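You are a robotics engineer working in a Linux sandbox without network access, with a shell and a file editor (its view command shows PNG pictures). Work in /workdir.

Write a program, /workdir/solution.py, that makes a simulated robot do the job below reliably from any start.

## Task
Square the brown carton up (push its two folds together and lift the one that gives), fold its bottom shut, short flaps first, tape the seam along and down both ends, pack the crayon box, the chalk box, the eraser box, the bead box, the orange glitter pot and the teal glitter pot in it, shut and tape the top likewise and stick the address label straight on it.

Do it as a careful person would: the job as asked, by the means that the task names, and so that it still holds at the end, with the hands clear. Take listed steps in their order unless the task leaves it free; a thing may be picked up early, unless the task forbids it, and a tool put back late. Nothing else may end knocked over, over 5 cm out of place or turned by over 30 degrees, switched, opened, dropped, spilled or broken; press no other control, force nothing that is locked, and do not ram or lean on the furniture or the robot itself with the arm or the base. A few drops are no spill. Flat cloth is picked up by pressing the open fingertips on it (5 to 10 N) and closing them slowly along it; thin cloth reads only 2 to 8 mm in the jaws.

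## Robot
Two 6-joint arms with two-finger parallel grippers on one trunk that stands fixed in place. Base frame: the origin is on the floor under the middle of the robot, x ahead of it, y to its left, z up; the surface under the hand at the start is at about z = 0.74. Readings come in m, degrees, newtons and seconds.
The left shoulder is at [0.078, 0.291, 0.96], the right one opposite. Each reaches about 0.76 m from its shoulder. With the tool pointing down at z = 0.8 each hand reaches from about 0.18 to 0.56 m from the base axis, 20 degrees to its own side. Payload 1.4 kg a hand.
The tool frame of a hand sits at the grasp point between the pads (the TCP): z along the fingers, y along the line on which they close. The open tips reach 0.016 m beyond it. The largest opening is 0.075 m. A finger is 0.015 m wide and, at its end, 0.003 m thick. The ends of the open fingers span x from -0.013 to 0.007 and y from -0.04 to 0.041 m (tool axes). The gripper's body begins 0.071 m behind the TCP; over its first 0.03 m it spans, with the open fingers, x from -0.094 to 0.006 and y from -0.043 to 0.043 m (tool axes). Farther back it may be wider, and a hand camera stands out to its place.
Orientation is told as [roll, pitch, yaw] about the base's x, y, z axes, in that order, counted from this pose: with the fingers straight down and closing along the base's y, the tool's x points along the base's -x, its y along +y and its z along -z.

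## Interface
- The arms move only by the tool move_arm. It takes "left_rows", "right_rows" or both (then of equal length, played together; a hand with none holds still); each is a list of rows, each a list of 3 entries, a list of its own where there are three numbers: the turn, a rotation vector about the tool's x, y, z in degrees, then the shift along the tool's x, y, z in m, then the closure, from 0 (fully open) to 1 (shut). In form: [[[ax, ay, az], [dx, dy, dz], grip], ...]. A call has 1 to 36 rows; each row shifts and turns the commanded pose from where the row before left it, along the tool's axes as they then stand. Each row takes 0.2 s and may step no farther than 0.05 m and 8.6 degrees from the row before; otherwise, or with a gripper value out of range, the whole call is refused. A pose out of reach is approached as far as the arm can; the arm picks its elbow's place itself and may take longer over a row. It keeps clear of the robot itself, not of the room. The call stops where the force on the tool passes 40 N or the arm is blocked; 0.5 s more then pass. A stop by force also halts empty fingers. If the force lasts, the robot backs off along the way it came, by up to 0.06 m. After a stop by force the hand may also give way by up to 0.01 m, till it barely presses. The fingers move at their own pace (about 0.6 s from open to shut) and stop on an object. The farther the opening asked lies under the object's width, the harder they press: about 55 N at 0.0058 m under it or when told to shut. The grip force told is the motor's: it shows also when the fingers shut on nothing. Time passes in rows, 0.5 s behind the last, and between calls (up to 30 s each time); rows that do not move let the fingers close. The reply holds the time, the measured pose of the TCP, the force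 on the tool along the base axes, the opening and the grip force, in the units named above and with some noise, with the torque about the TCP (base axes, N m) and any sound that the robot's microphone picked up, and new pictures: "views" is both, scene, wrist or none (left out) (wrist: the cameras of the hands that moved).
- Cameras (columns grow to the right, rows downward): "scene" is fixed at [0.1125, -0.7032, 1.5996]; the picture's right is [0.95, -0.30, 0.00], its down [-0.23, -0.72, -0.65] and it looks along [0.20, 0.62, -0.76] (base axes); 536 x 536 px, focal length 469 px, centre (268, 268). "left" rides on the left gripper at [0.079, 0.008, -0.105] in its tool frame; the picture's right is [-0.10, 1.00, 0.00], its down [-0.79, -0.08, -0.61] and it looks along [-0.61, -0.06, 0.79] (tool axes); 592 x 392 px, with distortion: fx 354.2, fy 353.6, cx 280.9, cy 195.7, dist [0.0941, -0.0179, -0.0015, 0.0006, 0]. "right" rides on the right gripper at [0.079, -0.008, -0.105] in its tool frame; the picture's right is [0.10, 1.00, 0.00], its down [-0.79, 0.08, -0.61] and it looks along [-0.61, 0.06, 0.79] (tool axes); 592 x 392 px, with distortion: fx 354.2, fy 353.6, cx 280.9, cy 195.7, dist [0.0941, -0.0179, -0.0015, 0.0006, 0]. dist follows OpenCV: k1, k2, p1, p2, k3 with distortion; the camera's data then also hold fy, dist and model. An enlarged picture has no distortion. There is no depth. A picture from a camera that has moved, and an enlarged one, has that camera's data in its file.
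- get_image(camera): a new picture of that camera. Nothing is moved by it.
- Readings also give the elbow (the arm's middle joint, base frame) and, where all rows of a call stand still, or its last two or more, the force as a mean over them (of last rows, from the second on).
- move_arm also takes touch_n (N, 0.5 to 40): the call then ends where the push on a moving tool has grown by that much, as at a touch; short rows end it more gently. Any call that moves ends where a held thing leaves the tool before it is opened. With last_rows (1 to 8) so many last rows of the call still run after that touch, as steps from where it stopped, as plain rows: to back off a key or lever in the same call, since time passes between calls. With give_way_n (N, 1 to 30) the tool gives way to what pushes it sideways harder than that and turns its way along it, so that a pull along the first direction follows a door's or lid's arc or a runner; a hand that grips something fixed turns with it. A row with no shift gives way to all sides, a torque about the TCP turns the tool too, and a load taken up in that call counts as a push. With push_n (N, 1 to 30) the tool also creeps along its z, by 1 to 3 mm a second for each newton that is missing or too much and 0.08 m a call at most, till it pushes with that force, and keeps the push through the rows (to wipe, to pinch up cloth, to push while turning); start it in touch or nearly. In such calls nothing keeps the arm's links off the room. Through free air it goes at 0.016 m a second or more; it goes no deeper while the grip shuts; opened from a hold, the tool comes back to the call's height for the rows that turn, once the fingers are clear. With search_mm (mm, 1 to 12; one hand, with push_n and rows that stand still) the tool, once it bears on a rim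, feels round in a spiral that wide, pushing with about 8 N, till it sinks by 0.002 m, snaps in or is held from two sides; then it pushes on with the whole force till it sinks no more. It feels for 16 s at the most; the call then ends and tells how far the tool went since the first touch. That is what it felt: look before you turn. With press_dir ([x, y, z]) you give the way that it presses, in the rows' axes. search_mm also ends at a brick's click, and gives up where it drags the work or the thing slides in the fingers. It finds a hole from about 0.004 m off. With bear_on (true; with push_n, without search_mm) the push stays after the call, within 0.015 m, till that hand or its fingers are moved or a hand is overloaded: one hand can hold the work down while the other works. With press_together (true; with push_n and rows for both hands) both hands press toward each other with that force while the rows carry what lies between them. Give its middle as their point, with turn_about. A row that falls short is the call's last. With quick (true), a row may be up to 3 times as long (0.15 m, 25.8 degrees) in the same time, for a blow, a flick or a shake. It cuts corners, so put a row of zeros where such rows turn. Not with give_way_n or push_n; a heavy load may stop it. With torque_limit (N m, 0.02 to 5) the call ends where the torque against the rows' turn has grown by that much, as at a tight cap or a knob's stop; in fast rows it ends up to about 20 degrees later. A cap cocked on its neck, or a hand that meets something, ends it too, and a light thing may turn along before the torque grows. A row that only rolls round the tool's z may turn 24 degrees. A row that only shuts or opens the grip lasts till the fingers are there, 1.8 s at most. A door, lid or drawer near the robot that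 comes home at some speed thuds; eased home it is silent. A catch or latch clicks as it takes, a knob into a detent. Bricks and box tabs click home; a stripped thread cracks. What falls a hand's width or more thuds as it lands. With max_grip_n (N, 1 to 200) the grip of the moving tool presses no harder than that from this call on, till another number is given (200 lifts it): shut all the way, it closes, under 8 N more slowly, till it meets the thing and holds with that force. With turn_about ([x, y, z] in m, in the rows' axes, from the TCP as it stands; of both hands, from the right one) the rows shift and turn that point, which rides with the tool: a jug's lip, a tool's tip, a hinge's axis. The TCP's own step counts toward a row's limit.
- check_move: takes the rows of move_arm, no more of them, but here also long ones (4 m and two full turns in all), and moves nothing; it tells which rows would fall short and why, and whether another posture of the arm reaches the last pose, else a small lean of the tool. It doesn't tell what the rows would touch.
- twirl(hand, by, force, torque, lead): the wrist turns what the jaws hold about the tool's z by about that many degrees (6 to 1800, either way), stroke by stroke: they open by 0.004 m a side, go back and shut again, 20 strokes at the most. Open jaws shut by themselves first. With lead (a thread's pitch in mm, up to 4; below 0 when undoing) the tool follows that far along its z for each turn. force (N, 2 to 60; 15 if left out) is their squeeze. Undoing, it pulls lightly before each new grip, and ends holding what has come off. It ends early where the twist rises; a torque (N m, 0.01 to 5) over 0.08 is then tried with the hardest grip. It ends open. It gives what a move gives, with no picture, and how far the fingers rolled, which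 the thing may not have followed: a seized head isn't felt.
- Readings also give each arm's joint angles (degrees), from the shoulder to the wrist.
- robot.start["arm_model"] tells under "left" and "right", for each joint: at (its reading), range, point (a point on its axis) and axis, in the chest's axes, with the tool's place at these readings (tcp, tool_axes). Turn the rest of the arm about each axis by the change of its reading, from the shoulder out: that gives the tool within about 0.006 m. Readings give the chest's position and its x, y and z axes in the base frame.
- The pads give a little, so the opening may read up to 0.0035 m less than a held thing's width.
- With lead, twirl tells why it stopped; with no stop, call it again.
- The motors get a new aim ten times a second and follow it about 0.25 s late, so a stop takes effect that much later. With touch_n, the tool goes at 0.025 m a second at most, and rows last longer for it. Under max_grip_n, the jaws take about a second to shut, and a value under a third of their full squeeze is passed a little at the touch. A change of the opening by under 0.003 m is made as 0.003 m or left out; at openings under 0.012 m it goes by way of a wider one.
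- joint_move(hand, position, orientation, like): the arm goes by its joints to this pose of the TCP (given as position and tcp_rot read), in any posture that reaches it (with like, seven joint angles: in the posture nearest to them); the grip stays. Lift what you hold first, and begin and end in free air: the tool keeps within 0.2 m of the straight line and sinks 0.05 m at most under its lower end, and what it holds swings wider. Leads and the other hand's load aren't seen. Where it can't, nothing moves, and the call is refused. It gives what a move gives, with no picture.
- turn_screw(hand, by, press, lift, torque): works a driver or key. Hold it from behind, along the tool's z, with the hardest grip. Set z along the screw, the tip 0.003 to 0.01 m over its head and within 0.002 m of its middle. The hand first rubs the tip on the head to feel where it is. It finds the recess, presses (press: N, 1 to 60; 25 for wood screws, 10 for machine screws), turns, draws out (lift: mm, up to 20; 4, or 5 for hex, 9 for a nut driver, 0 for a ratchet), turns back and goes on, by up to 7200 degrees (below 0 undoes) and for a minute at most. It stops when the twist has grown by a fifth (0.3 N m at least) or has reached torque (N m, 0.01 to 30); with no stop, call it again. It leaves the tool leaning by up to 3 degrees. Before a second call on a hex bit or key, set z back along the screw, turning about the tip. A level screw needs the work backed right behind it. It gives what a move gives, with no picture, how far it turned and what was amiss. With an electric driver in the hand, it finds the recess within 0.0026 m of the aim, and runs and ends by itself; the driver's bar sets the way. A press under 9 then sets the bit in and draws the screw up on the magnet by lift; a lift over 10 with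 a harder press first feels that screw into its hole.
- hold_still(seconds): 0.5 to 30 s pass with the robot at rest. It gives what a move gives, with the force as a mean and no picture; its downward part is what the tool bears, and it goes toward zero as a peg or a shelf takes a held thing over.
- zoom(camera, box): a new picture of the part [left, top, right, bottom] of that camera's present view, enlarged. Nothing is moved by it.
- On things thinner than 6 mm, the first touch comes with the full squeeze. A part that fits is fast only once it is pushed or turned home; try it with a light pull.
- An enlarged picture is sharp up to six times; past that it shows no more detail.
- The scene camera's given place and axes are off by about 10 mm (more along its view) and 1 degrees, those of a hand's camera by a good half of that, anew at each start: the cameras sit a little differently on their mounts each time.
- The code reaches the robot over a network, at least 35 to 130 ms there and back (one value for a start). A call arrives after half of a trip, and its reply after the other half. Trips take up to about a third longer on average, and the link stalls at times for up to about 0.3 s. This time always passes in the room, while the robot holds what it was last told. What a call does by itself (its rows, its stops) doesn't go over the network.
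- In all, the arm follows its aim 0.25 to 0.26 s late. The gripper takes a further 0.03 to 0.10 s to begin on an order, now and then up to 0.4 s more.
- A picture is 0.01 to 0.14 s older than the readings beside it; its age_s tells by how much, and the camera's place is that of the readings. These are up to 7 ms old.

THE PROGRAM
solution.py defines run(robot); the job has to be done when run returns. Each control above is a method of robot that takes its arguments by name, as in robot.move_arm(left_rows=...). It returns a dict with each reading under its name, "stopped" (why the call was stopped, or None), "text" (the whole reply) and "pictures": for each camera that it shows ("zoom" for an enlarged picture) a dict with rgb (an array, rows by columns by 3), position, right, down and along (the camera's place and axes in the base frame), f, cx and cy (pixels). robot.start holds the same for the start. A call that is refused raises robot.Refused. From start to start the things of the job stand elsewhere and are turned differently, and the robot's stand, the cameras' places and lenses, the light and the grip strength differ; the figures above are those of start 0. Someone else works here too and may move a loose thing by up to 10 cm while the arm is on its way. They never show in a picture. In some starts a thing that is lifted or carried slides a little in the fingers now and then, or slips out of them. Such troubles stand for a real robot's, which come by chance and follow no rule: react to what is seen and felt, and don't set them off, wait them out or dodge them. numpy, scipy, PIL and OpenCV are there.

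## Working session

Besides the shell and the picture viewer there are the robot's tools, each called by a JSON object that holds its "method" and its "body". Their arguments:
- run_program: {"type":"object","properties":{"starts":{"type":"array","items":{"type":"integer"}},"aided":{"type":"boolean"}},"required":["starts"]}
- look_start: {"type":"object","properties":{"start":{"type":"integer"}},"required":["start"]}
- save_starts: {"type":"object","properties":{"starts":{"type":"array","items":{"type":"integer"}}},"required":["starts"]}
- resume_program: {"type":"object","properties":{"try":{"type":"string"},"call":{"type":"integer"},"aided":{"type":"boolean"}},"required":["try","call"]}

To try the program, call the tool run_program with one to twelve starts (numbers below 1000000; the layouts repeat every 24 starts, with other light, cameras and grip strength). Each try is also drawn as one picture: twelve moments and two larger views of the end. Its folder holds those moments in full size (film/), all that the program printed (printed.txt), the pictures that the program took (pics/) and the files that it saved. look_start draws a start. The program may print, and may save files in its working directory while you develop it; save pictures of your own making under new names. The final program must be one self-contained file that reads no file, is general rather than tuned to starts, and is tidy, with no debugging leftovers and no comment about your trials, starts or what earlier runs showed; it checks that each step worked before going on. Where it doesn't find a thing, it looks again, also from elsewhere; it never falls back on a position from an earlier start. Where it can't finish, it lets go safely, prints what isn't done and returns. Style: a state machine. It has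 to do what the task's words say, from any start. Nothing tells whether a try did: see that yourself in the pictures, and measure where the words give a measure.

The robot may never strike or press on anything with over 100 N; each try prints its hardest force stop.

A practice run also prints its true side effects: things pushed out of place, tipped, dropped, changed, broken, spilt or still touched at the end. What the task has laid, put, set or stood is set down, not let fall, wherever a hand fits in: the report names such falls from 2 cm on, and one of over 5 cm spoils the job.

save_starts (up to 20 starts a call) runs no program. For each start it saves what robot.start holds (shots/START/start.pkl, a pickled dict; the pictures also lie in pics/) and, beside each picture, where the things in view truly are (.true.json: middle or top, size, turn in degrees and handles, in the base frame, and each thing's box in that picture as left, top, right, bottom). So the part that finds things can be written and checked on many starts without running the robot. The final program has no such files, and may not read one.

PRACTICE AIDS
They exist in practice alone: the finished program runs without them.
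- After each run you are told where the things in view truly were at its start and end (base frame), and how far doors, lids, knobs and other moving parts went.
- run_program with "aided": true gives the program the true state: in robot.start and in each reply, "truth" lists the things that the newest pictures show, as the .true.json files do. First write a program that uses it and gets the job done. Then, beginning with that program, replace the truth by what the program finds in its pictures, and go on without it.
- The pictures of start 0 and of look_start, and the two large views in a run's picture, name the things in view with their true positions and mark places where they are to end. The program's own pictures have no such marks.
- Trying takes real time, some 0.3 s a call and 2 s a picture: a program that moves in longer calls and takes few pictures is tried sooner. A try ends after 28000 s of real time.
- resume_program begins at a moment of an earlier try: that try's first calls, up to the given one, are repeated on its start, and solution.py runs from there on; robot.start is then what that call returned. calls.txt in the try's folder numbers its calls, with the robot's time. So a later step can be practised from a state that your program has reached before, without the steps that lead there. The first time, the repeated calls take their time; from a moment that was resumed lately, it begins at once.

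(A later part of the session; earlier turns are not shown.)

```bash
cd /workdir; cat src/e_flat.py; grep -n "def lay_gun" -A32 src/g3_tape.py
```

```text
# ---------------------------------------------------------------- the flat carton and the calibration

# The flat carton's frame: x from the fold that stays to the fold that gives, y toward its top flaps.
LOW, HIGH = .007, .0123
FLAT_RIM = strokes([segment for s in (1, -1) for segment in (
    ((-.172, s * .1173, LOW), (-.04, s * .1173, HIGH), (0, s, 0), 10),
    ((-.02, s * .1213, HIGH), (.172, s * .1213, HIGH), (0, s, 0), 12),
    ((-.1763, s * .052, LOW), (-.1763, s * .11, LOW), (-1, 0, 0), 5),
    ((.1763, s * .054, HIGH), (.1763, s * .114, HIGH), (1, 0, 0), 5),
    ((s * .1795, -.036, (LOW, HIGH)[s > 0]), (s * .1795, .036, (LOW, HIGH)[s > 0]), (s, 0, 0), 5))])
FLAT_SLITS = strokes([((x, s * .054, HIGH), (x, s * .11, HIGH), (out, 0, 0), 5)
                      for s in (1, -1) for x, out in ((-.0327, 1), (-.0276, -1))])


def board_on_table(inner, near_inner, near_outer, outer):
    drop = near_inner[..., 0] - near_outer[..., 0]
    return np.where(is_board(inner) & is_table(outer) & (drop > 5), drop, 0)


def board_at_slit(inner, near_inner, near_outer, outer):
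    drop = near_inner[..., 0] - near_outer[..., 0]
    return np.where(is_board(inner) & (near_outer[..., 0] < .75 * inner[..., 0]) & (drop > 12), drop, 0)


def flat_edges(camera, flat, reach, slits=True):
    parts = []
    for (points, along, outward), judge in [(FLAT_RIM, board_on_table), (FLAT_SLITS, board_at_slit)][:1 + slits]:
        found, pixels, normals = find_edges(camera, flat @ points, along @ flat.R.T, outward @ flat.R.T,
                                            reach, judge)
        parts.append((points[found], pixels[found], normals[found]))
    return Edges(*(np.vstack(column) for column in zip(*parts)))


def aligned_on_flat(camera, flat, first_reach=45):
    """The flat carton's edges in a picture whose camera may be off by several degrees."""
    def varied(x):
        return camera.placed(Pose(camera.pose.p + x[:3] * .01, from_rotvec(x[3:] * 4) @ camera.pose.R))

    x = np.zeros(6)
    for reach in (first_reach, first_reach / 2, 12, 6, 3, 3):
        edges = flat_edges(varied(x), flat, reach, slits=reach < 7)
        if len(edges.points) < 20:
            return None
        x = least_squares(lambda x: np.r_[edge_misfit(varied(x), edges, flat), x * reach / 12], x,
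                          loss="soft_l1", f_scale=max(reach / 8, .4)).x
    return edges if np.median(np.abs(edge_misfit(varied(x), edges, flat))) < 1.1 else None


def spot_flat(camera):
    """Roughly where the flat carton lies in a picture, or None."""
    step = .005
    points = grid((.05, -.55), (.95, .65), step, TABLE + HIGH)
    pixels = camera.project(points)
    colours = camera.sample(pixels, camera.smooth(1.0))
    evidence = (is_board(colours).astype(np.float32) - is_table(colours)) * camera.shows(pixels)
    offsets = grid((-.25, -.25), (.2501, .2501), step, 0)
    scores = []
    for yaw in range(0, 180, 3):
        beyond = (np.abs(offsets @ rot(Z, yaw))[..., :2] - vec(.178, .119)).max(-1)
        shape = np.where(beyond < 0, 1, np.where(beyond < .02, -.6, 0)).astype(np.float32)
        scores.append(cv2.filter2D(evidence, -1, shape / (beyond < 0).sum(), borderType=cv2.BORDER_CONSTANT))
    turn, row, column = np.unravel_index(np.argmax(scores), np.shape(scores))
    if np.max(scores) < .6:
        return None
    return level(*points[row, column, :2], TABLE, 3.0 * turn)


def facing_of_flat(camera, flat):
    """The flat carton's frame, turned round if its slits lie toward the other end; None if unseen."""
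    counts = []
    both = [flat, flat @ level(0, 0, 0, 180)]
    for frame in both:
        edges = aligned_on_flat(camera, frame, 24)
        counts.append(0 if edges is None else int((np.abs(edges.points[:, 0] + .03) < .004).sum()))
    return both[int(np.argmax(counts))] if max(counts) >= min(counts) + 3 else None


def flat_from_edges(cameras, flat):
    """The flat carton's frame as calibrated cameras see it, or None if they don't agree on it."""
    x = np.zeros(3)

    def varied(x):
        return flat @ level(x[0], x[1], 0, x[2] * 300)

    for reach in (25, 12, 5, 3):
        edges = [flat_edges(camera, varied(x), reach, slits=reach < 7) for camera in cameras]
        points = np.abs(np.vstack([e.points for e in edges]))
        if (points[:, 0] > .175).sum() < 6 or (points[:, 1] > .116).sum() < 12:
            return None
        fit = least_squares(lambda x: np.concatenate([edge_misfit(camera, e, varied(x))
                                                      for camera, e in zip(cameras, edges)] + [x * 20]),
                            x, loss="soft_l1", f_scale=max(reach / 8, .5))
        x = fit.x
    return varied(x) if np.median(np.abs(fit.fun)) < 1.5 else None


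def calibration_poses(body, hand, flat, count):
    """Reachable poses, as unlike each other as may be, from which the camera sees the carton."""
    arm, random = body.arms[hand], body.random
    obstacles = body.outlines
    poses = []
    for _ in range(3000):
        R = (rot(Z, random.uniform(-150, 150)) @ rot(Y, random.uniform(-80, 30)) @ rot(X, random.uniform(-35, 35))
             @ DOWN @ rot(Z, random.uniform(-180, 180)))
        pose = body.viewpoint(hand, flat @ vec(0, 0, HIGH), random.uniform(.28, .44), R)
        if (R @ arm.mount.R)[2, 2] < -.65 and arm.room(pose) > 10 and pose.p[0] > .24 and len(poses) < 150:
            if body.clearance(hand, arm.angles(pose), obstacles, body.other(hand).q)[0] > .04:
                poses.append(pose)
    q = np.array([arm.angles(pose) for pose in poses]) * vec(1.5, 1, 1, 1, 1, .6)
    chosen = [0]
    while len(chosen) < min(count, len(poses)):
        chosen.append(int(np.linalg.norm(q[:, None] - q[chosen], axis=-1).min(1).argmax()))
    order, at = [], arm.aim * vec(1.5, 1, 1, 1, 1, .6)
    while chosen:
        order.append(min(chosen, key=lambda k: norm(q[k] - at)))
        chosen.remove(order[-1])
        at = q[order[-1]]
    return [poses[k] for k in order]


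def fingertips(cameras):
    """The pixels of both open fingertips, from what stays dark in all pictures of a hand's camera."""
    brightest = cv2.GaussianBlur(np.percentile([c.rgb.max(-1) for c in cameras], 80, axis=0), (0, 0), .6)
    fine = cv2.resize(brightest, None, fx=4, fy=4, interpolation=cv2.INTER_LINEAR) < 115
    labels, _ = ndimage.label(fine)
    rows, columns = np.nonzero(np.isin(labels, labels[-20][fine[-20]]))
    tips = []
    for side in (columns < 4 * cameras[0].c[0], columns > 4 * cameras[0].c[0]):
        if not side.any():
            return None
        top = side & (rows < rows[side].min() + 12)
        tips.append((columns[top].mean(), rows[side].min()))
    return (np.array(tips) + .5) / 4 - .5


Sighting = namedtuple("Sighting", "q camera edges")


def calibrate(body, flat, sightings, scene):
    """Fit the errors of both arms and of the scene camera, and the carton's place, to all edges seen.

    Returns the carton's frame."""
    def unpack(x):
        errors = {hand: USUAL_ERRORS + ERROR_SPREAD * x[22 * k:22 * k + 22] for k, hand in enumerate(HANDS)}
        return errors, BASE.turned(from_rotvec(x[47:50]), body.scene.pose.p).shifted(.01 * x[44:47]), \
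            flat @ level(.05 * x[50], .05 * x[51], 0, 10 * x[52])

    tips = {hand: fingertips([s.camera for s in seen]) for hand, seen in sightings.items()}

    def misfits(x):
        errors, scene_error, frame = unpack(x)
        parts = [.5 * edge_misfit(s.camera.placed(scene_error @ s.camera.pose), s.edges, frame) for s in scene]
        for hand, seen in sightings.items():
            mount, e = body.arms[hand].mount, errors[hand]
            eye = Pose(mount.p + e[16:19], from_rotvec(e[19:22]) @ mount.R)
            p, R, _ = true_chain(hand, np.array([s.q for s in seen]), e)
            parts += [edge_misfit(s.camera.placed(Pose(p[k], R[k]) @ eye), s.edges, frame) for k, s in enumerate(seen)]
            if tips[hand] is not None:
                corners = vec((.005, -.0389, .016), (.005, .0389, .016))
                parts.append(np.tile((seen[0].camera.placed(eye).project(corners) - tips[hand]).ravel(), 8))
        return parts

    x = np.zeros(53)
    for scale in (8.0, 1.0):
        x = least_squares(lambda x: np.concatenate([np.arcsinh(m / scale) * scale / 2.5 for m in misfits(x)] + [x]),
                          x, max_nfev=20).x
    usual = [np.median(np.abs(m)) for m in misfits(x)]; log("calibrated", np.round(usual, 1))
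    if max(usual[0], np.median(usual)) > 1.5:
        raise Trouble("the pictures do not agree")
    errors, body.scene_error, frame = unpack(x)
    for hand in HANDS:
        body.arms[hand].errors = errors[hand]
    return frame

104:def lay_gun(body, gun):
105-    arm = body.right
106-    pose = gun.shifted(.004 * Z) @ laying(arm.held.inverse())
107-    body.travel("right", pose.shifted(.07 * Z))
108-    body.move(right=pose.shifted(.012 * Z), speed=.1)
109-    body.settle("right")
110-    body.move(right=pose, speed=.022)
111-    arm.carry()
112-    out = drawn_back(pose, .045 * (pose.R[2, 2] > -.5))
113-    body.move(right=[pose] + [closure(arm.width + .018)] * 3 + [out, out.shifted(.07 * Z)], speed=.1)
114-
115-
116-class Taping:
117-    """The gun's way over a shut carton. In the seam's frame x runs from the far end to the near end and z is
118-    the height over the lid; the gun leans into the way that it goes."""
119-
120-    def __init__(self, body, carton):
121-        self.body, self.arm = body, body.right
122-        self.seam = carton.pose @ level(0, 0, HINGE_HEIGHT[LEFT] + SKIN, 180)
123-        self.trim = np.zeros(3)
124-        self.arm.presses_at = self.arm.held @ ROLLER
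125-
126-    def pose(self, x, z, lean):
127-        R = np.column_stack([-sin(lean) * X - cos(lean) * Z, sin(lean) * Z - cos(lean) * X, Y])
128-        return self.seam @ Pose(vec(x, 0, z) + self.trim - R @ ROLLER, R) @ self.arm.held.inverse()
129-
130-    @property
131-    def roller(self):
132-        return self.seam.local(self.arm.pose @ self.arm.presses_at)
133-
134-    def roll(self, x, z, lean, push_x=0.0, push_z=0.0):
135-        """Go to a place, pressing. What the soft arm falls short of it across the push is added next time."""
136-        push = vec(push_x, 0, push_z)
```

```bash
cd /workdir; cat src/*.py > tmp/lib.py; P=runs/170_start343/pics; ls $P | grep -c png; python3 dev/mont.py tmp/m.png 3 0.8 $P/000_right.png $P/061_right.png $P/000_left.png runs/170_start346/pics/118_left.png runs/170_start346/pics/000_scene.png runs/170_start337/pics/000_scene.png
```

```text
132
```

View /workdir/tmp/m.png

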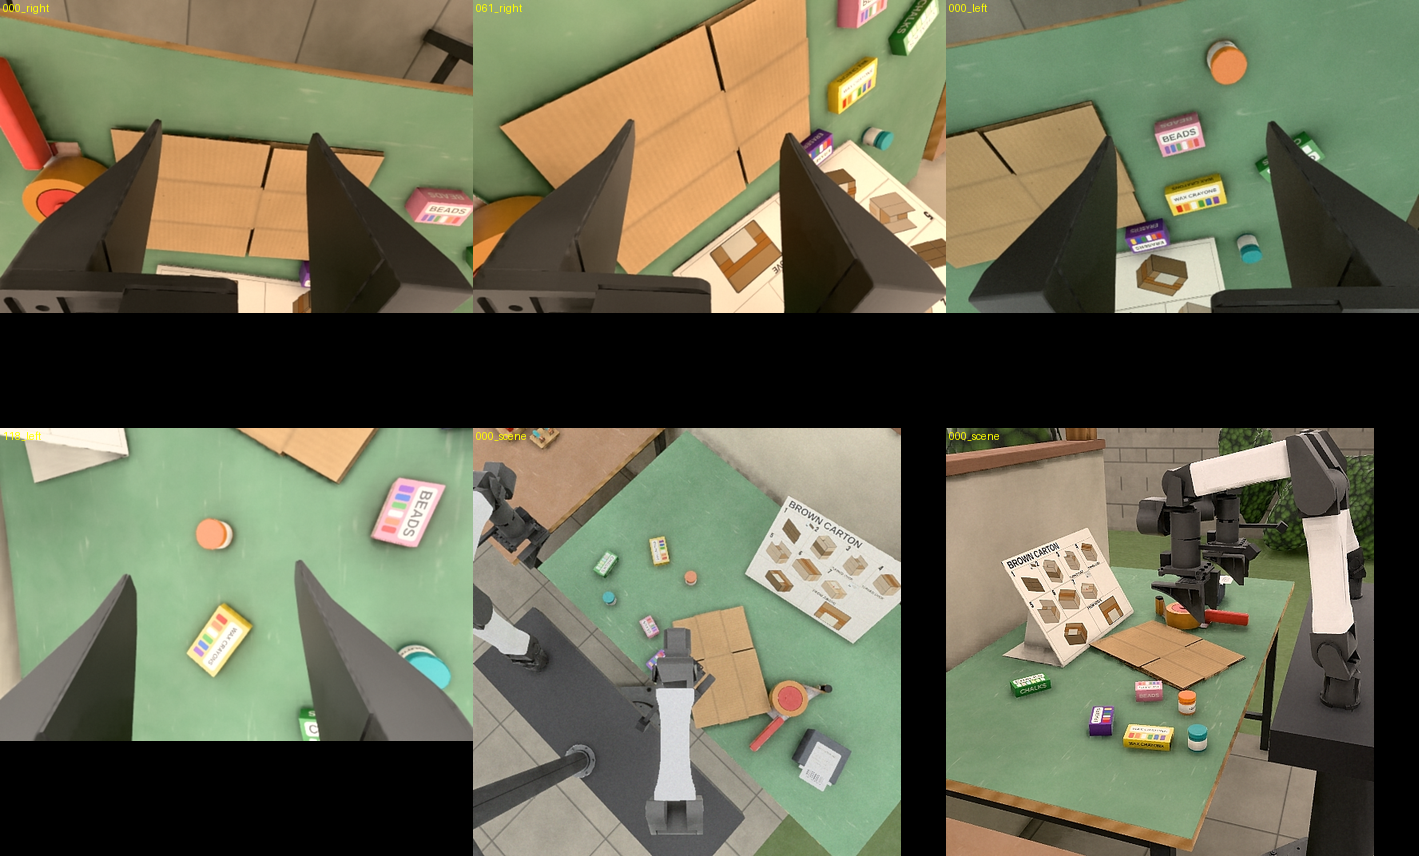

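```bash
cd /workdir; cat > dev/o_5.py <<'E'
exec(open('o_3.py').read())
import os
r='170_start343'
for n in ('000_right','061_right','062_right','063_right','000_left'):
    c=cam(r,n); h,s,v=hsv(c.smooth(1.5))
    b=(h>10)&(h<75)&(v>100)&(s>.1); t=(h>85)&(h<185)&(v>60)
    print(n,c.g,'board',np.round([np.percentile(x[b],(10,50,90)) for x in (h,s,v)],2).tolist(),'table',np.round([np.percentile(x[t],(10,50,90)) for x in (h,s,v)],2).tolist())
E
cd dev; python3 o_5.py; cat ../src/h_job.py | head -120; sed -n 100,175p ../src/d_body.py
```

```text
000_right None board [[29.31, 31.81, 35.11], [0.27, 0.37, 0.58], [118.59, 154.29, 218.52]] table [[85.36, 86.69, 88.44], [0.29, 0.3, 0.31], [141.57, 154.94, 163.53]]
061_right None board [[29.72, 30.04, 45.86], [0.23, 0.54, 0.57], [135.96, 222.59, 248.17]] table [[85.33, 86.9, 88.63], [0.29, 0.3, 0.35], [115.77, 159.04, 172.84]]


# ---------------------------------------------------------------- laying out the work

def work_spot(card, on_table):
    """The carton as it is to stand: in easy reach, well on the table and clear of the card."""
    def cost(carton):
        return abs(carton.pose.p[0] - .47) + 10 * (max(.11 - on_table(carton.pose.p), 0) + max(.04 - gap(carton.hull, [card]), 0))

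    return min((standing(x, -.05 - .5 * max(x - .47, 0), -37) for x in np.arange(.43, .531, .005)), key=cost)


def work_zones(carton, beside=.14):
    """What must be free round the carton, for the hands and for the gun."""
    ground = level(*carton.pose.p[:2], TABLE, carton.pose.yaw)
    return [block(ground, (-.2, -.14, 0), (.15, beside, .06)), block(ground, (-.2, -.04, 0), (.22, .04, .06))]


def squaring_room(body, flat, work):
    """The room for squaring the flat carton and standing it up: none where it lies askew or close to the robot."""
    if flat.p[0] < .42 or abs(wrap(flat.yaw + 90)) > 19:
        return 0.0
    squaring = Squaring(body, flat)
    return min(squaring.room, StandingUp(body, "left", LEFT, squaring.lying(60), work._replace(corner=60)).room)


def squaring_spot(body, flat, work):
    """The place nearest to the flat carton where it can be squared and stood up."""
    places = [level(x, y, TABLE, yaw) for x in (.43, .45, .47, .49) for y in (0, .04, .08, .12) for yaw in (-100, -90, -80)]
    places = [place for place in places if gap(moved(FLAT, place), [body.things["card"]]) > .015]
    places.sort(key=lambda place: norm(place.p - flat.p) + .002 * abs(wrap(place.yaw - flat.yaw)))
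    rooms = []
    for place in [flat] + places:
        rooms.append(squaring_room(body, place, work))
        if rooms[-1] > (8 if place is flat else 11):
            break
    log("  squaring rooms", ints(rooms))
    return ([flat] + places)[int(np.argmax(rooms))]


# ---------------------------------------------------------------- the job

ANY_CARD = block(BASE, (.6, -.45, .7), (1.2, .4, 1.04))
SQUARE, LABEL_ON, GUN_BACK = "square the carton up", "stick the label on", "put the tape gun back"
SHUT_END = {end: f"fold the {end} shut and tape it" for end in ("bottom", "top")}
PACK = {name: f"pack the {name}" for name in GOODS}


class Job:
    """The state machine. Each state does one step, checks it and names the next state.

    After trouble the hands let go and draw back, and the state begins again with a new look."""

    TRIES = {"make_room": 16, "place_flat": 14, "square": 8, "stand_up": 10, "true_up": 6, "crease": 8, "centre": 12, "turn": 10, "pack": 12,
             "label": 10}
    AFTER_TROUBLE = {"square": "stand_up", "reopen": "stand_up", "true_up": "stand_up", "fold": "review", "tape": "review",
                     "check_tape": "review", "lean": "review", "pack": "centre"}

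    def __init__(self, robot):
        self.body = Body(robot)
        self.eyes = Eyes(self.body)
        self.state, self.visits = "find_carton", Counter()
        self.todo = [SQUARE, SHUT_END["bottom"], *PACK.values(), SHUT_END["top"], LABEL_ON]
        self.flat = self.flat_goal = self.outcomes = self.carton = self.work = None
        self.gun_home = self.gun_rest = self.gun_grip = self.in_hand = self.labelling = None

    def step(self):
        self.visits[self.state] += 1
        if self.visits[self.state] > self.TRIES.get(self.state, 5):
            print(f"{self.state}: giving up")
            self.state = "return_gun" if GUN_BACK in self.todo and self.state != "return_gun" else None
            return
        try:
            self.state = getattr(self, self.state)()
        except Exception as trouble:
            print(f"{self.state}: {trouble}"); log("TROUBLE", self.state, trouble, where(trouble))
            self.state = self.AFTER_TROUBLE.get(self.state, self.state)
            self.recover()

    def recover(self):
        for _ in range(3):
            try:
                return self.let_go()
            except Exception as trouble:
                print(f"letting go: {trouble}"); log("TROUBLE", "let_go", trouble, where(trouble))

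    def let_go(self):
        """Put down what is held, stop pressing, and draw the hands back.

        The hand on the lid goes straight up, or the flaps would spring against it and take the carton along."""
        body = self.body
        if "gun" not in body.things and body.right.held is not None and body.right.width > .014:
            self.lay_gun(self.gun_rest)
        if body.left.held is not None and body.left.width > .02:
            self.put_aside()
        if self.state == "review":
            body.things["carton"] = body.things["carton"]._replace(upper=OPEN)
            if body.left.force.any() and not body.left.pinching:
                body.move(left=FREE)
                body.move(left=body.left.aimed.shifted(.07 * Z), speed=.08)
        for hand, arm in body.arms.items():
            arm.carry()
            body.move(**{hand: [FREE] + [closure(arm.width + .02)] * 3 * arm.pinching}, max_grip_n=200)
        for hand in HANDS:
            body.leave(hand)
        body.park(*HANDS)

    def done(self, step):
        if step in self.todo:
            self.todo.remove(step)
            self.visits.clear()

    @property
    def end(self):
        """The end of the carton that is being shut."""
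        return "bottom" if SHUT_END["bottom"] in self.todo else "top"

    def see_carton(self, *guesses, **doubt):
        guesses, doubt["board"] = guesses or [self.carton], LABELLED_BOARD if self.labelling else BOARD
        carton = self.eyes.carton(guesses, **doubt) or self.eyes.carton(guesses, **{**doubt, "spread": .05, "turn": 20})
            if stopped:
                harmless = re.search(r"row (\d+).*(the held thing left|short by 0\.0[01])", stopped)
                if not harmless or any(self.arms[hand].held and self.arms[hand].width < .01 for hand in paths):
                    raise Trouble(stopped[:100])
                done = origins[min(first + int(harmless[1]), len(origins)) - 1] + ("short" in harmless[2])
                if done < count:
                    self.play({hand: path[min(done, len(path) - 1):] for hand, path in paths.items()}, **options)
                return

    def send(self, steps, options):
        """One call of the robot; gives the reason if it ended early."""
        arguments = dict(options)
        for hand, rows in steps.items():
            arm = self.arms[hand]
            arguments[hand + "_rows"] = []
            for pose, arm.grip, arm.aim, arm.lead, arm.bias, arm.force in rows:
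                step = arm.sent.inverse() @ pose
                arguments[hand + "_rows"].append([rotvec(step.R).tolist(), step.p.tolist(), float(arm.grip)])
                arm.sent = pose
        reply = self.read(self.robot.move_arm(**arguments))
        stopped = reply["stopped"] or next((line for line in reply["text"].splitlines() if "out of reach" in line), None)
        if stopped:
            self.left.astray = self.right.astray = True
            for hand in steps:
                arm = self.arms[hand]
                arm.sent, arm.aim, arm.force = read_pose(reply, hand), arm.q, np.zeros(3)
                arm.lead = arm.bias = np.zeros(6)
        return stopped

    def move(self, left=None, right=None, speed=.15, spin=35, **options):
        """Take the hands through poses in straight lines, in step with each other.

        An entry is a pose, a grip, a force to press with, or a tuple of these."""
        ways = {hand: way if isinstance(way, list) else [way]
                for hand, way in (("left", left), ("right", right)) if way is not None}
        paths = {hand: [] for hand in ways}
        now = {hand: [self.arms[hand].aimed, self.arms[hand].grip, self.arms[hand].force] for hand in ways}
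        for k in range(max(len(way) for way in ways.values())):
            goals = {hand: list(now[hand]) for hand in ways}
            for hand, way in ways.items():
                entry = way[min(k, len(way) - 1)]
                for part in entry if type(entry) is tuple else [entry]:
                    goals[hand][0 if isinstance(part, Pose) else 1 + np.ndim(part)] = part
            rows = int(max(max(norm(goals[hand][0].p - now[hand][0].p) / speed,
                               norm(rotvec(now[hand][0].R.T @ goals[hand][0].R)) / spin,
                               norm(goals[hand][2] - now[hand][2]) / 12)
                           for hand in ways) * 5 - 1e-3) + 1
            for hand, (goal, grip, force) in goals.items():
                start, _, before = now[hand]
                paths[hand] += [(start.toward(goal, part), grip, before + part * (force - before))
                                for part in np.arange(1, rows + 1) / rows]
            now = goals
        self.play({hand: list(self.arms[hand].in_joints(path)) for hand, path in paths.items()}, **options)

    def settle(self, *hands, within=.0015, tries=3):
        """In free air, work off what friction and load have left of the way."""
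        for _ in range(tries):
            paths = {}
            for arm in (self.arms[hand] for hand in hands):
                pose, aimed = arm.pose, arm.aimed
                if norm(pose.p - aimed.p) + .002 * norm(rotvec(pose.R.T @ aimed.R)) > within + .001:
                    short = arm.aim - arm.q + WIND_UP * arm.strain
                    way = np.sign(short)
                    enough = np.maximum(way * arm.lead + np.abs(short), np.minimum(
                        .85 * FRICTION, way * arm.strain + 1.7 * FRICTION))
                    arm.lead = np.where(np.abs(short) > .12, way * np.minimum(enough, 4 + arm.weight), arm.lead)
                    paths[arm.hand] = [(arm.aim, arm.grip, arm.force)] * 2
            if not paths:
                return
            self.play(paths)

    def bear(self, hand, way, along=vec(1, 1, 1)):
        """Go through (pose, force) steps against something that yields, pressing harder where the hand lags along these axes."""
        more = np.zeros(3)
        for pose, force in way:
            self.move(**{hand: (pose, force + more)}, speed=.06)Traceback (most recent call last):
  File "/workdir/dev/o_5.py", line 5, in <module>
    c=cam(r,n); h,s,v=hsv(c.smooth(1.5))
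  File "<string>", line 4, in cam
FileNotFoundError: [Errno 2] No such file or directory: '/workdir/runs/170_start343/pics/062_right.json'
```

{"method": "save_starts", "body": {"starts": [2000,2001,2002,2003,2004,2005,2006,2007,2008,2009,2010,2011,2012,2013,2014,2015,2016,2017,2018,2019]}}

```text
shots/2000: start.pkl, pics/000_scene.true.json, pics/000_right.true.json, pics/000_left.true.json
shots/2001: start.pkl, pics/000_scene.true.json, pics/000_right.true.json, pics/000_left.true.json
shots/2002: start.pkl, pics/000_scene.true.json, pics/000_right.true.json, pics/000_left.true.json
shots/2003: start.pkl, pics/000_scene.true.json, pics/000_right.true.json, pics/000_left.true.json
shots/2004: start.pkl, pics/000_scene.true.json, pics/000_right.true.json, pics/000_left.true.json
shots/2005: start.pkl, pics/000_scene.true.json, pics/000_right.true.json, pics/000_left.true.json
shots/2006: start.pkl, pics/000_scene.true.json, pics/000_right.true.json, pics/000_left.true.json
shots/2007: start.pkl, pics/000_scene.true.json, pics/000_right.true.json, pics/000_left.true.json
shots/2008: start.pkl, pics/000_scene.true.json, pics/000_right.true.json, pics/000_left.true.json
shots/2009: start.pkl, pics/000_scene.true.json, pics/000_right.true.json, pics/000_left.true.json
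shots/2010: start.pkl, pics/000_scene.true.json, pics/000_right.true.json, pics/000_left.true.json
shots/2011: start.pkl, pics/000_scene.true.json, pics/000_right.true.json, pics/000_left.true.json
shots/2012: start.pkl, pics/000_scene.true.json, pics/000_right.true.json, pics/000_left.true.json
shots/2013: start.pkl, pics/000_scene.true.json, pics/000_right.true.json, pics/000_left.true.json
shots/2014: start.pkl, pics/000_scene.true.json, pics/000_right.true.json, pics/000_left.true.json
shots/2015: start.pkl, pics/000_scene.true.json, pics/000_right.true.json, pics/000_left.true.json
shots/2016: start.pkl, pics/000_scene.true.json, pics/000_right.true.json, pics/000_left.true.json
shots/2017: start.pkl, pics/000_scene.true.json, pics/000_right.true.json, pics/000_left.true.json
shots/2018: start.pkl, pics/000_scene.true.json, pics/000_right.true.json, pics/000_left.true.json
shots/2019: start.pkl, pics/000_scene.true.json, pics/000_right.true.json, pics/000_left.true.json
```

```bash
cd /workdir; ls shots | wc -l; ls shots/2000 shots/2000/pics; head -c 900 shots/2000/pics/000_scene.true.json; echo; ls runs/*/pics/000_scene.png | sed 's/.*start//; s/\/.*//' | sort -un | wc -l; nproc; cat dev/off.py; sed -n 120,260p src/h_job.py
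```

```text
84
shots/2000:
pics
start.pkl

shots/2000/pics:
000_left.json
000_left.png
000_left.true.json
000_right.json
000_right.png
000_right.true.json
000_scene.json
000_scene.png
000_scene.true.json
{"time_s": 0.0, "things": [{"name": "brown carton", "centre": [0.513, 0.125, 0.742], "size": [0.21, 0.091, 0.004], "yaw": -102.0, "tilt": 0, "foot_top_z": [0.74, 0.743]}, {"name": "crayon box", "centre": [0.407, 0.329, 0.75], "size": [0.092, 0.052, 0.02], "yaw": -93.0, "tilt": 0, "foot_top_z": [0.74, 0.76], "box": [199, 179, 232, 219]}, {"name": "brown carton inside", "top": [0.475, 0.133, 0.818], "size": [0.198, 0.138], "yaw": -102.0}, {"name": "chalk box", "centre": [0.358, 0.453, 0.752], "size": [0.084, 0.044, 0.024], "yaw": 54.0, "tilt": 0, "foot_top_z": [0.74, 0.764], "box": [165, 151, 187, 185]}, {"name": "eraser box", "centre": [0.524, 0.337, 0.754], "size": [0.07, 0.045, 0.028], "yaw": -59.0, "tilt": 0, "foot_top_z": [0.74, 0.768], "box": [239, 161, 271, 191]}, {"name": "bead box", "centre": [0.617, 0.458, 0.755], "size": [0.06, 0.04, 0.03], "yaw": -94.0, "tilt": 0, "foot_top_z":
48
2
import sys,json,glob,pickle; sys.path.insert(0,'/workdir/tmp')
from lib import *
np.set_printoptions(precision=3, suppress=True, linewidth=200)
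class FakeRobot:
    def __init__(s,n=12): s.start=pickle.load(open('/workdir/shots/%d/start.pkl'%n,'rb'))
def fake_body():
    b=Body(FakeRobot())
    for h,a in b.arms.items(): a.q=a.aim=a.angles(b.parks[h])
    return b
def truth(n):
    T={}
    for f in sorted(glob.glob('/workdir/shots/%d/pics/*.true.json'%n)):
        j=json.load(open(f))
        for t in (j['things'] if isinstance(j,dict) else j): T[t['name']]=t
    return T
def log(*a): print(*a)
def ints(v): return '(' + ','.join('%d' % round(x) for x in v) + ')'
import lib; lib.log=log
def why(b,h,poses,obstacles=(),width=None):
    out=[]
    for P in poses:
        q=b.arms[h].angles(P); m,r=b.arms[h].balls(q[None],width); s='j%s:%.0f'%(ints(q),room_in_joints(q))
        if len(obstacles):
            d=np.array([distance_to(o,m[0])-r for o in obstacles]); k=np.unravel_index(d.argmin(),d.shape); s+=' o%d b%d %.0f'%(k[0],k[1],1000*d.min())
        out.append(s)
    print('   ',' | '.join(out))
lib.ints=ints; lib.dbg=lib.arms=lambda *a,**k: None
EDGE={0:.18,1:.25,2:.20,3:.26,4:.33,5:.31,6:.30,7:.29,8:.27,9:.26,10:.27,11:.34,12:.24,13:.20,14:.30,15:.31,16:.22,17:.38,18:.31,19:.19,20:.30,21:.30,22:.2,23:.21}
def work_spot_of(n):
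    x=float(np.clip(.47,EDGE[n]+.125,max(EDGE[n]+.30,.45))); return x,-.05-.5*max(x-.47,0),-38
def flat_truth(T):
    if 'brown carton' in T: t=T['brown carton']; return level(*t['centre'][:2],TABLE,t['yaw'])@level(.0732,0,0,0)
    t=T['brown carton back wall']; return level(*t['centre'][:2],TABLE,heading(t['axis'])+90)@level(-.0765,0,0,0)
import zlib
def _unpack(o):
    if isinstance(o, dict): return {k: _unpack(v) for k, v in o.items()}
    if isinstance(o, list): return [_unpack(v) for v in o]
    if isinstance(o, tuple):
        if o[0] == '__nt__': return getattr(lib,o[1])(*_unpack(o[2]))
        if o[0] == '__t__': return tuple(_unpack(o[1]))
        x = object.__new__(getattr(lib,o[1])); x.__dict__.update(_unpack(o[2])); return x
    return o
def load_job(path):
    calls, packed, truth = pickle.loads(zlib.decompress(open(glob.glob('/workdir/runs/'+path+'*')[0],'rb').read()))
    job=_unpack(packed); b=job.eyes.body=job.body; b.left,b.right=b.arms['left'],b.arms['right']; b.parks={h:b.parking(h) for h in HANDS}; return job
        carton = self.eyes.carton(guesses, **doubt) or self.eyes.carton(guesses, **{**doubt, "spread": .05, "turn": 20})
        if carton is None:
            raise Trouble("the carton is not as expected")
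        self.carton = carton
        return carton

    # -------------------------------------------------------------- getting ready

    def find_carton(self):
        body = self.body
        body.move(left=0.0, right=0.0)
        body.things["card"] = ANY_CARD
        self.flat = self.eyes.flat()
        self.eyes.seek("card")
        return "calibrate"

    def calibrate(self):
        body, sightings = self.body, {}
        for hand, arm in body.arms.items():
            sightings[hand] = []
            for pose in calibration_poses(body, hand, self.flat, 11):
                body.travel(hand, pose)
                body.wait(.5)
                camera = body.picture(hand)
                edges = aligned_on_flat(camera, self.flat)
                if edges is not None:
                    sightings[hand].append(Sighting(arm.q - WIND_UP * arm.strain, camera, edges))
            body.park(hand)
        before, self.flat = self.flat, self.eyes.flat(self.flat)
        camera = body.look(self.flat.p, .28)
        spot = spot_flat(camera) or self.flat
        edges = aligned_on_flat(camera, level(*spot.p, self.flat.yaw + wrap(spot.yaw - self.flat.yaw, 180)))
        if not near(before, self.flat, .005, 1.5) or edges is None or min(map(len, sightings.values())) < 6:
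            return "calibrate"
        self.flat = calibrate(body, self.flat, sightings, [Sighting(None, camera, edges)])
        return "survey"

    def survey(self):
        body, eyes = self.body, self.eyes
        body.table = TABLE_MIDDLE
        missing = eyes.seek("card", "gun", "feeder", *GOODS)
        if missing:
            raise Trouble("not to be seen: " + ", ".join(missing))
        self.work = work_spot(body.things["card"], eyes.on_table)
        self.flat = eyes.flat(self.flat)
        self.flat_goal = squaring_spot(body, self.flat, self.work); log("  work", self.work.pose.p, "flat", self.flat.p, round(self.flat.yaw), "->", self.flat_goal.p, round(self.flat_goal.yaw))
        return "shift_gun"

    def zones(self, beside=.14):
        """What must be kept free for the steps to come."""
        zones = work_zones(self.work, beside)
        if SQUARE in self.todo:
            zones += [moved(FLAT, frame) for frame in sliding_way(self.flat, self.flat_goal, FLAT, self.body.things["card"])]
            zones.append(block(self.flat_goal, (-.265, -.09, 0), (.225, .11, .06)))
        return zones

    def take_gun(self, wanted=None):
        """Take the gun up, in the wanted grip if it lies well for that; give the grip."""
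        body, eyes = self.body, self.eyes
        for _ in range(4):
            gun = eyes.places["gun"] if "gun" in body.things else eyes.find("gun")
            grip = grip_for(body, gun, wanted)
            over_gun(body, gun, grip)
            if eyes.confirm("gun", "right"):
                self.gun_rest = self.gun_rest or eyes.places["gun"]
                if take_gun(body, eyes.places["gun"], grip):
                    return grip
                body.right.carry()
                eyes.find("gun")
        raise Trouble("the tape gun could not be taken")

    def rest_gun(self, held, wanted):
        self.gun_rest = gun_rest(self.body, held, wanted, self.zones() + self.body.hulls(), self.eyes.on_table)
        self.lay_gun(self.gun_rest)

    def fetch_gun(self, wanted):
        """Take the gun up in this grip. If it lies badly for that, lay it better first."""
        for _ in range(3):
            grip = self.take_gun(wanted)
            if grip is wanted:
                return
            self.rest_gun(grip, wanted)
        raise Trouble("the tape gun cannot be taken as it must")

    def lay_gun(self, place):
        lay_gun(self.body, place)
        self.eyes.note("gun", place)
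        self.eyes.confirm("gun", "right")
        gun = self.eyes.places["gun"]
        if not (is_flat(gun) and near(gun, place, .025, 12)):
            raise Trouble("the tape gun does not lie where it was put")

    def shift_gun(self):
        """Lay the gun out of the way, and turned so that it can be taken for taping."""
        grip = self.take_gun()
        if self.gun_home is None:
            self.gun_home, self.gun_grip = self.eyes.places["gun"], grip
            self.todo.append(GUN_BACK)
        self.rest_gun(grip, REVERSED)
        self.body.park("right")
        return "make_room"

    def take(self, name, to_pack):
        """Look at one of the goods closely and take it up; tell whether the jaws hold it."""
        body, eyes = self.body, self.eyes
        body.travel("left", body.lookout("left", eyes.places[name].p, .2), 0)
        if not eyes.confirm(name, "left"):
            return False
        place = eyes.places[name]
        grip, room = best_grip(body, name, place, to_pack)
        if room < 4:
            if not to_pack:
                eyes.note(name, draw_in(body, name, place))
            return False
        over_good(body, name, place, grip)
        if eyes.gone(name, "left"):
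            return False
        self.in_hand = name
        if not pick(body, name, place, grip):
            raise Trouble(f"the {name} is not held")
        return True

    def put_aside(self):
        body, good = self.body, GOODS[self.in_hand]
        spots = grid((.27, .18), (.6, .56), .02, TABLE).reshape(-1, 3)
        gaps = np.min([distance_to(zone, spots) for zone in self.zones(.17)] + [self.eyes.on_table(spots)], 0)
        place = set_aside(body, self.in_hand, spots[gaps > good.size[0] / 2 + .025, :2])
        self.eyes.note(self.in_hand, place)

    def make_room(self):
        """Move the goods that lie in the way of the work."""
        for name in GOODS:
            if name not in self.body.things:
                self.eyes.find(name)
            if gap(self.body.things[name], self.zones(.17)) < .008:
                if self.take(name, False):
                    self.put_aside()
                return "make_room"
        self.body.park("left")
        return "place_flat"
```

```bash
cd /workdir; cat > dev/o_6.py <<'E'
exec(open('off.py').read())
from PIL import Image
import os
def raw(p):
    d=json.load(open(p[:-4]+'.json')); d['rgb']=np.array(Image.open(p).convert('RGB')); return Camera(d)
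F={}
for p in glob.glob('/workdir/shots/*/pics/000_*.png')+glob.glob('/workdir/runs/*/pics/000_*.png'):
    n=re.search(r'(\d+)/pics',p)
    if n and re.search(r'000_(left|right|scene).png',p): F[int(n[1]),p.split('_')[-1][:-4]]=p
if __name__=='__main__':
    rows=[]
    for k,p in sorted(F.items()):
        c=raw(p); c.rgb=c.smooth(1)
        w=c.within(TABLE_MIDDLE)
        t=coloured(c.rgb,(68,200),(.08,.5),(70,999))&w
        if t.mean()<.01: print(k,'no table'); continue
        T=np.median(c.rgb[t],0); g=TABLE_GREEN/T; old=colour_gains(raw(p),TABLE_MIDDLE)
        rgb=c.rgb*g.astype(np.float32)
        b=coloured(rgb,(15,50),(.15,.7),(130,999))&c.within(TABLE_MIDDLE,.1)
        B=np.median(rgb[b],0) if b.mean()>.01 else np.full(3,np.nan)
        rows.append((k,*hsv(T),*hsv(B),np.percentile(rgb.max(-1),1),np.nan if old is None else np.ptp(np.log(old/g))))
    A=np.array([r[1:] for r in rows],float); pickle.dump(rows,open('/workdir/tmp/rows.pkl','wb'))
    for j,n in enumerate('Th Ts Tv Bh Bs Bv black olderr'.split()):
        print(n,np.nanpercentile(A[:,j],(0,1,5,25,50,75,95,99,100)).round(2))
    for r in rows:
        if not r[-1]<.04 or r[0][0] in(337,343,346) or r[5]<.36 or r[5]>.53: print(r[0],np.round(np.array(r[1:],float),2))
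E
cd dev; time python3 o_6.py
```

```text
Th [ 84.35 104.25 113.44 126.02 134.65 143.84 154.12 157.65 161.75]
Ts [0.19 0.2  0.21 0.23 0.25 0.27 0.3  0.32 0.35]
Tv [106.65 116.4  125.45 138.54 151.36 165.37 196.52 209.98 227.24]
Bh [29.18 29.67 30.64 31.92 32.81 33.48 34.6  36.29 46.85]
Bs [0.3  0.36 0.37 0.39 0.39 0.41 0.42 0.45 0.5 ]
Bv [138.91 164.83 175.43 181.76 186.08 190.32 196.37 200.09 206.09]
black [16.2  17.87 20.95 24.65 28.4  40.99 51.28 55.59 60.68]
olderr [0.   0.   0.   0.   0.   0.01 0.01 0.01 0.02]
(123, 'left') [124.99   0.2  215.27  44.5    0.31 170.06  33.23   0.01]
(123, 'right') [126.45   0.2  197.45  36.22   0.35 182.88  30.43   0.  ]
(307, 'scene') [139.27   0.27 191.68  33.77   0.36 179.07  43.98   0.  ]
(315, 'right') [146.48   0.23 205.69  35.93   0.35 182.03  32.39   0.01]
(337, 'left') [133.93   0.25 140.5   32.46   0.4  184.37  25.68   0.  ]
(337, 'right') [127.72   0.21 150.23  34.68   0.38 187.7   22.52   0.  ]
(337, 'scene') [102.62   0.24 150.9   33.77   0.39 180.94  19.85   0.  ]
(343, 'left') [121.68   0.25 141.39  32.63   0.4  188.08  33.66   0.  ]
(343, 'right') [ 84.35   0.3  145.47  34.51   0.39 191.91  28.92    nan]
(343, 'scene') [113.5    0.26 145.78  31.92   0.41 190.81  39.49   0.01]
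(346, 'left') [112.86   0.22 209.97    nan    nan    nan  40.38   0.  ]
(346, 'right') [111.78   0.25 200.05  34.33   0.37 173.46  34.96   0.01]
(346, 'scene') [124.61   0.22 165.99  33.06   0.38 175.06  50.25   0.  ]
(2007, 'right') [117.96   0.21 204.87  36.23   0.36 179.61  36.04   0.  ]
(2019, 'right') [133.38   0.24 227.24  46.85   0.3  169.43  31.16   0.01]
real	0m26.272s
user	0m25.207s
sys	0m0.999s
```

```bash
cd /workdir; cat > dev/o_7.py <<'E'
__name__='x'
exec(open('o_6.py').read())
S={}
R={'orange glitter pot':(8,30),'teal glitter pot':(168,205),'tape gun':(345,372),'bead box':(310,358),'eraser box':(245,295),'crayon box':(39,72)}
for k,p in sorted(F.items()):
    tp=p[:-4]+'.true.json'
    if not os.path.exists(tp): continue
    c=raw(p); t=coloured(c.rgb,(68,200),(.08,.5),(70,999))&c.within(TABLE_MIDDLE)
    T=np.median(c.rgb[t],0); rgb=c.smooth(.6)*(TABLE_GREEN/T).astype(np.float32)
    for th in json.load(open(tp))['things']:
        n=th['name']; S.setdefault('names',set()).add(n)
        if n in R and 'box' in th:
            l,u,r,d=np.clip(th['box'],0,999); part=rgb[u:d,l:r]
            if part.size<200: continue
            m=coloured(part,R[n],(.16,1),(130 if n!='eraser box' else 60,999)); m=ndimage.binary_erosion(m) if 'pot' in n or 'gun' in n else m
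            if m.sum()>25: S.setdefault(n,[]).append((k,*[np.median((x[m]-R[n][0])%360+R[n][0] if j==0 else x[m]) for j,x in enumerate(hsv(part))],T.max()))
print(S.pop('names'))
for n,rows in S.items():
    A=np.array([r[1:] for r in rows],float); print(n,len(A))
    for j in range(3): print('   ',np.percentile(A[:,j],(0,2,10,50,90,98,100)).round(2))
    print('   ',[(r[0],*np.round(np.array(r[1:],float),2).tolist()) for r in sorted(rows,key=lambda r:r[2])[:4]])
E
cd dev; time python3 o_7.py; cd ..; grep -n "lay_gun\|def carry" -A0 src/*.py; grep -n "def carry" -A12 src/b_arm.py; sed -n 1,103p src/g3_tape.py
```

```text
{'teal glitter pot', 'brown carton left wall', 'red tape gun', 'brown carton front top flap', 'bead box', 'address label', 'brown carton inside', 'brown carton back wall', 'eraser box', 'brown carton right wall', 'label feeder', 'brown carton front bottom flap', 'brown carton left bottom flap', 'brown carton left top flap', 'crayon box', 'brown carton', 'brown carton right bottom flap', 'chalk box', 'brown carton right top flap', 'brown carton back top flap', 'orange glitter pot', 'brown carton back bottom flap'}
crayon box 233
    [43.85 44.91 46.43 48.93 54.06 59.16 62.22]
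    [0.3  0.32 0.37 0.49 0.64 0.8  0.9 ]
    [141.85 157.51 184.3  226.55 268.17 283.14 292.11]
    [((139, 'scene'), 58.5, 0.3, 204.09, 183.0), ((2014, 'right'), 55.25, 0.3, 185.15, 209.0), ((21, 'right'), 62.22, 0.31, 188.01, 198.0), ((2007, 'left'), 49.56, 0.31, 190.86, 196.0)]
eraser box 181
    [258.81 259.47 262.36 265.85 268.9  270.63 274.67]
    [0.23 0.25 0.29 0.41 0.54 0.63 0.7 ]
    [ 69.46  74.59  99.15 132.57 170.84 179.32 188.02]
    [((9, 'scene'), 263.34, 0.23, 164.78, 131.0), ((2016, 'scene'), 261.7, 0.23, 182.14, 130.0), ((139, 'scene'), 261.21, 0.25, 172.78, 183.0), ((138, 'scene'), 264.25, 0.25, 157.33, 131.0)]
bead box 180
    [333.31 340.63 342.06 344.43 347.21 349.66 350.93]
    [0.21 0.21 0.24 0.29 0.35 0.38 0.4 ]
    [139.9  147.47 156.47 184.49 243.05 257.08 263.23]
    [((2014, 'scene'), 333.31, 0.21, 194.31, 194.0), ((125, 'scene'), 347.2, 0.21, 220.28, 169.0), ((136, 'scene'), 346.65, 0.21, 255.81, 131.0), ((139, 'scene'), 344.66, 0.21, 187.85, 183.0)]
orange glitter pot 173
    [19.52 21.1  21.67 23.1  25.62 28.26 29.02]
    [0.42 0.47 0.53 0.64 0.74 0.79 0.88]
    [162.32 181.59 200.8  239.41 276.14 291.24 295.78]
    [((123, 'left'), 28.87, 0.42, 169.2, 215.0), ((16, 'right'), 25.81, 0.45, 185.2, 204.0), ((139, 'left'), 21.12, 0.45, 183.74, 201.0), ((139, 'right'), 19.52, 0.46, 187.6, 188.0)]
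teal glitter pot 174
    [180.71 181.23 181.88 183.19 184.97 185.99 187.31]
    [0.43 0.48 0.5  0.54 0.63 0.69 0.7 ]
    [154.99 158.7  164.56 173.26 181.19 187.59 191.61]
    [((2003, 'left'), 180.9, 0.43, 157.66, 180.0), ((22, 'scene'), 182.64, 0.44, 171.58, 149.0), ((8, 'right'), 181.12, 0.47, 172.09, 201.0), ((0, 'scene'), 182.58, 0.47, 166.8, 146.0)]
src/b_arm.py:155:    def carry(self, held=None, balls=np.zeros((0, 4)), weight=0.0, weight_at=np.zeros(3)):
--
src/g3_tape.py:104:def lay_gun(body, gun):
--
src/h_job.py:93:            self.lay_gun(self.gun_rest)
--
src/h_job.py:193:        self.lay_gun(self.gun_rest)
--
src/h_job.py:204:    def lay_gun(self, place):
src/h_job.py:205:        lay_gun(self.body, place)
--
src/h_job.py:368:        self.lay_gun(self.gun_rest)
--
src/h_job.py:522:        self.lay_gun(self.gun_home)
155:    def carry(self, held=None, balls=np.zeros((0, 4)), weight=0.0, weight_at=np.zeros(3)):
156-        """Note what the hand holds: its frame in the tool's axes, balls that cover it and its weight."""
157-        frame = BASE if held is None else held
158-        self.held, self.load = held, np.c_[frame @ balls[:, :3], balls[:, 3]]
159-        self.weight, self.weight_at, self.presses_at = weight, frame @ weight_at, TIP
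160-
161-    @property
162-    def pinching(self):
163-        return self.grip == 1 and self.width > .0012
164-
165-    def pose_at(self, q):
166-        p, R, _ = true_chain(self.hand, q, self.errors)
167-        return Pose(p[0], R[0])


# ---------------------------------------------------------------- the tape gun
#
# The gun's frame: x toward its nose, z up from the plate that it lies on. To tape, the hand must hold the
# handle with its camera toward the nose, which the wrist only manages once the gun has been laid askew.

ROLLER, ROLLER_RADIUS = vec(.143, -.05, .029), .012
GUN_BALLS = vec((.137, -.051, .014, .014), (.137, -.051, .042, .014), (.105, -.035, .028, .028), (.032, .009, .028, .056),
                (-.06, -.017, .029, .016), (-.1, -.017, .029, .016), (-.142, -.017, .029, .016))
GUN_FEET = vec((-.03, -.02, 0), (.05, .03, 0), (.06, -.04, 0))
LEG = .042
ON_EDGE = Pose(vec(0, 0, .05), rot(Y, -21) @ rot(X, -90))
LEANING = BASE.turned(rot(X, -20), vec(0, .062, 0))


def gun_grip(tilt, turn=0, back=0.0):
    return tip_at(vec(-.055 - back, -.017, .005), rot(Y, -tilt) @ rot(Z, turn) @ DOWN)


def edge_grip(tilt, turn):
    """A grip for a gun that has fallen and stands on its roll and the end of its handle."""
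    return tip_at(vec(-.06, -.002, .029), rot(X, 90) @ rot(Y, -tilt) @ rot(Z, turn) @ DOWN)


REVERSED = gun_grip(10, 180)


def is_flat(gun):
    return gun.R[2, 2] > .7


def laying(grip):
    """The hand's pose for laying the gun flat. From the side it can only lay it nearly so."""
    return grip if abs(grip.R[2, 1]) < .7 else LEANING @ grip


def gun_room(gun, obstacles):
    return min((distance_to(box, gun @ GUN_BALLS[:, :3]) - GUN_BALLS[:, 3]).min() for box in obstacles)


def grip_rooms(body, places, grips, obstacles=()):
    """For each place of the gun, the least room that the hand has for taking it in these grips."""
    return body.easiest("right", [[(place @ grip).shifted(up * Z) for grip in grips for up in (0, .07)] for place in places],
                        obstacles, width=.05)


def grip_for(body, gun, wanted):
    """The wanted grip if there is room for it, or else the best one for the gun as it lies."""
    if is_flat(gun):
        options = [(wanted, -40)] * (wanted is not None) + [
            (gun_grip(tilt, turn, back), .01 * tilt + turn / 6 + 1000 * back)
            for tilt in (10, 16, 22, 28, 40) for turn in (0, 180) for back in (0, .03, .06)]
    else:
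        options = [(edge_grip(tilt, turn), .1 * abs(tilt)) for tilt in (-20, -10, 0, 10, 20) for turn in (0, 180)]
    tall = [box for box in body.hulls(but="gun") if box.half.min() > .007]
    rooms = [grip_rooms(body, [gun], [grip], tall) for grip, _ in options]
    best = np.argmin([crowding(room, 8) + cost for room, (_, cost) in zip(rooms, options)]); log("  gun grip", best, round(options[best][1], 2), ints(rooms[0]), ints(rooms[best]))
    return options[best][0]


def gun_rest(body, held, wanted, obstacles, on_table):
    """A free place where the gun can be laid down as it is held and, if there is one, taken up in the wanted grip."""
    places = [level(x, y, TABLE, yaw) for x in np.arange(.21, .6, .015) for y in np.arange(-.63, -.1, .015)
              for yaw in (*range(-100, -20, 5), *range(20, 111, 5))]
    places, grips = [place for place in places if on_table(place @ GUN_FEET).min() > .005], [laying(held), wanted]
    for grip in grips:
        rooms = grip_rooms(body, places, [grip])
        places = [place for place, room in zip(places, rooms) if room > min(6, rooms.max() - 3)]
    balls = np.array([place @ GUN_BALLS[:, :3] for place in places])
    gaps = np.min([(distance_to(box, balls) - GUN_BALLS[:, 3]).min(1) for box in obstacles], 0)
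    rooms = grip_rooms(body, places, grips, obstacles)
    footing = np.array([min(on_table(place @ GUN_FEET).min(), .04) for place in places])
    best = np.argmax(np.minimum(1000 * gaps, 30) + np.minimum(rooms, 20) + 250 * footing - 30 * ((gaps < .008) | (rooms < 6)))
    log("  gun rest", places[best].p, round(places[best].yaw), round(1000 * gaps[best]), round(rooms[best]), round(1000 * footing[best]))
    return places[best]


def over_gun(body, gun, grip):
    body.approach("right", (gun @ grip).shifted(.07 * Z), closure(.05), 0)


def holds_gun(body, flat=True):
    return abs(body.right.width - (.021 if flat else .03)) < .007


def take_gun(body, gun, grip):
    """From above the gun, take it up; tell whether the jaws hold its handle."""
    pose, arm = gun @ grip, body.right
    body.move(right=pose.shifted(.025 * Z))
    body.settle("right")
    body.move(right=pose, speed=.03)
    body.settle("right", tries=1)
    body.move(right=[1, 1, 1, 1], max_grip_n=200); arms("gun", ["right"])
    if not holds_gun(body, is_flat(gun)):
        body.move(right=[closure(.05)] * 3 + [pose.shifted(.07 * Z)])
        return False
    del body.things["gun"]
    arm.carry(arm.pose.inverse() @ gun, GUN_BALLS, 4.3, vec(.02, 0, .028))
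    body.move(right=pose.shifted(.07 * Z), speed=.08)
    return holds_gun(body, is_flat(gun))


real	0m6.728s
user	0m6.574s
sys	0m0.359s
```

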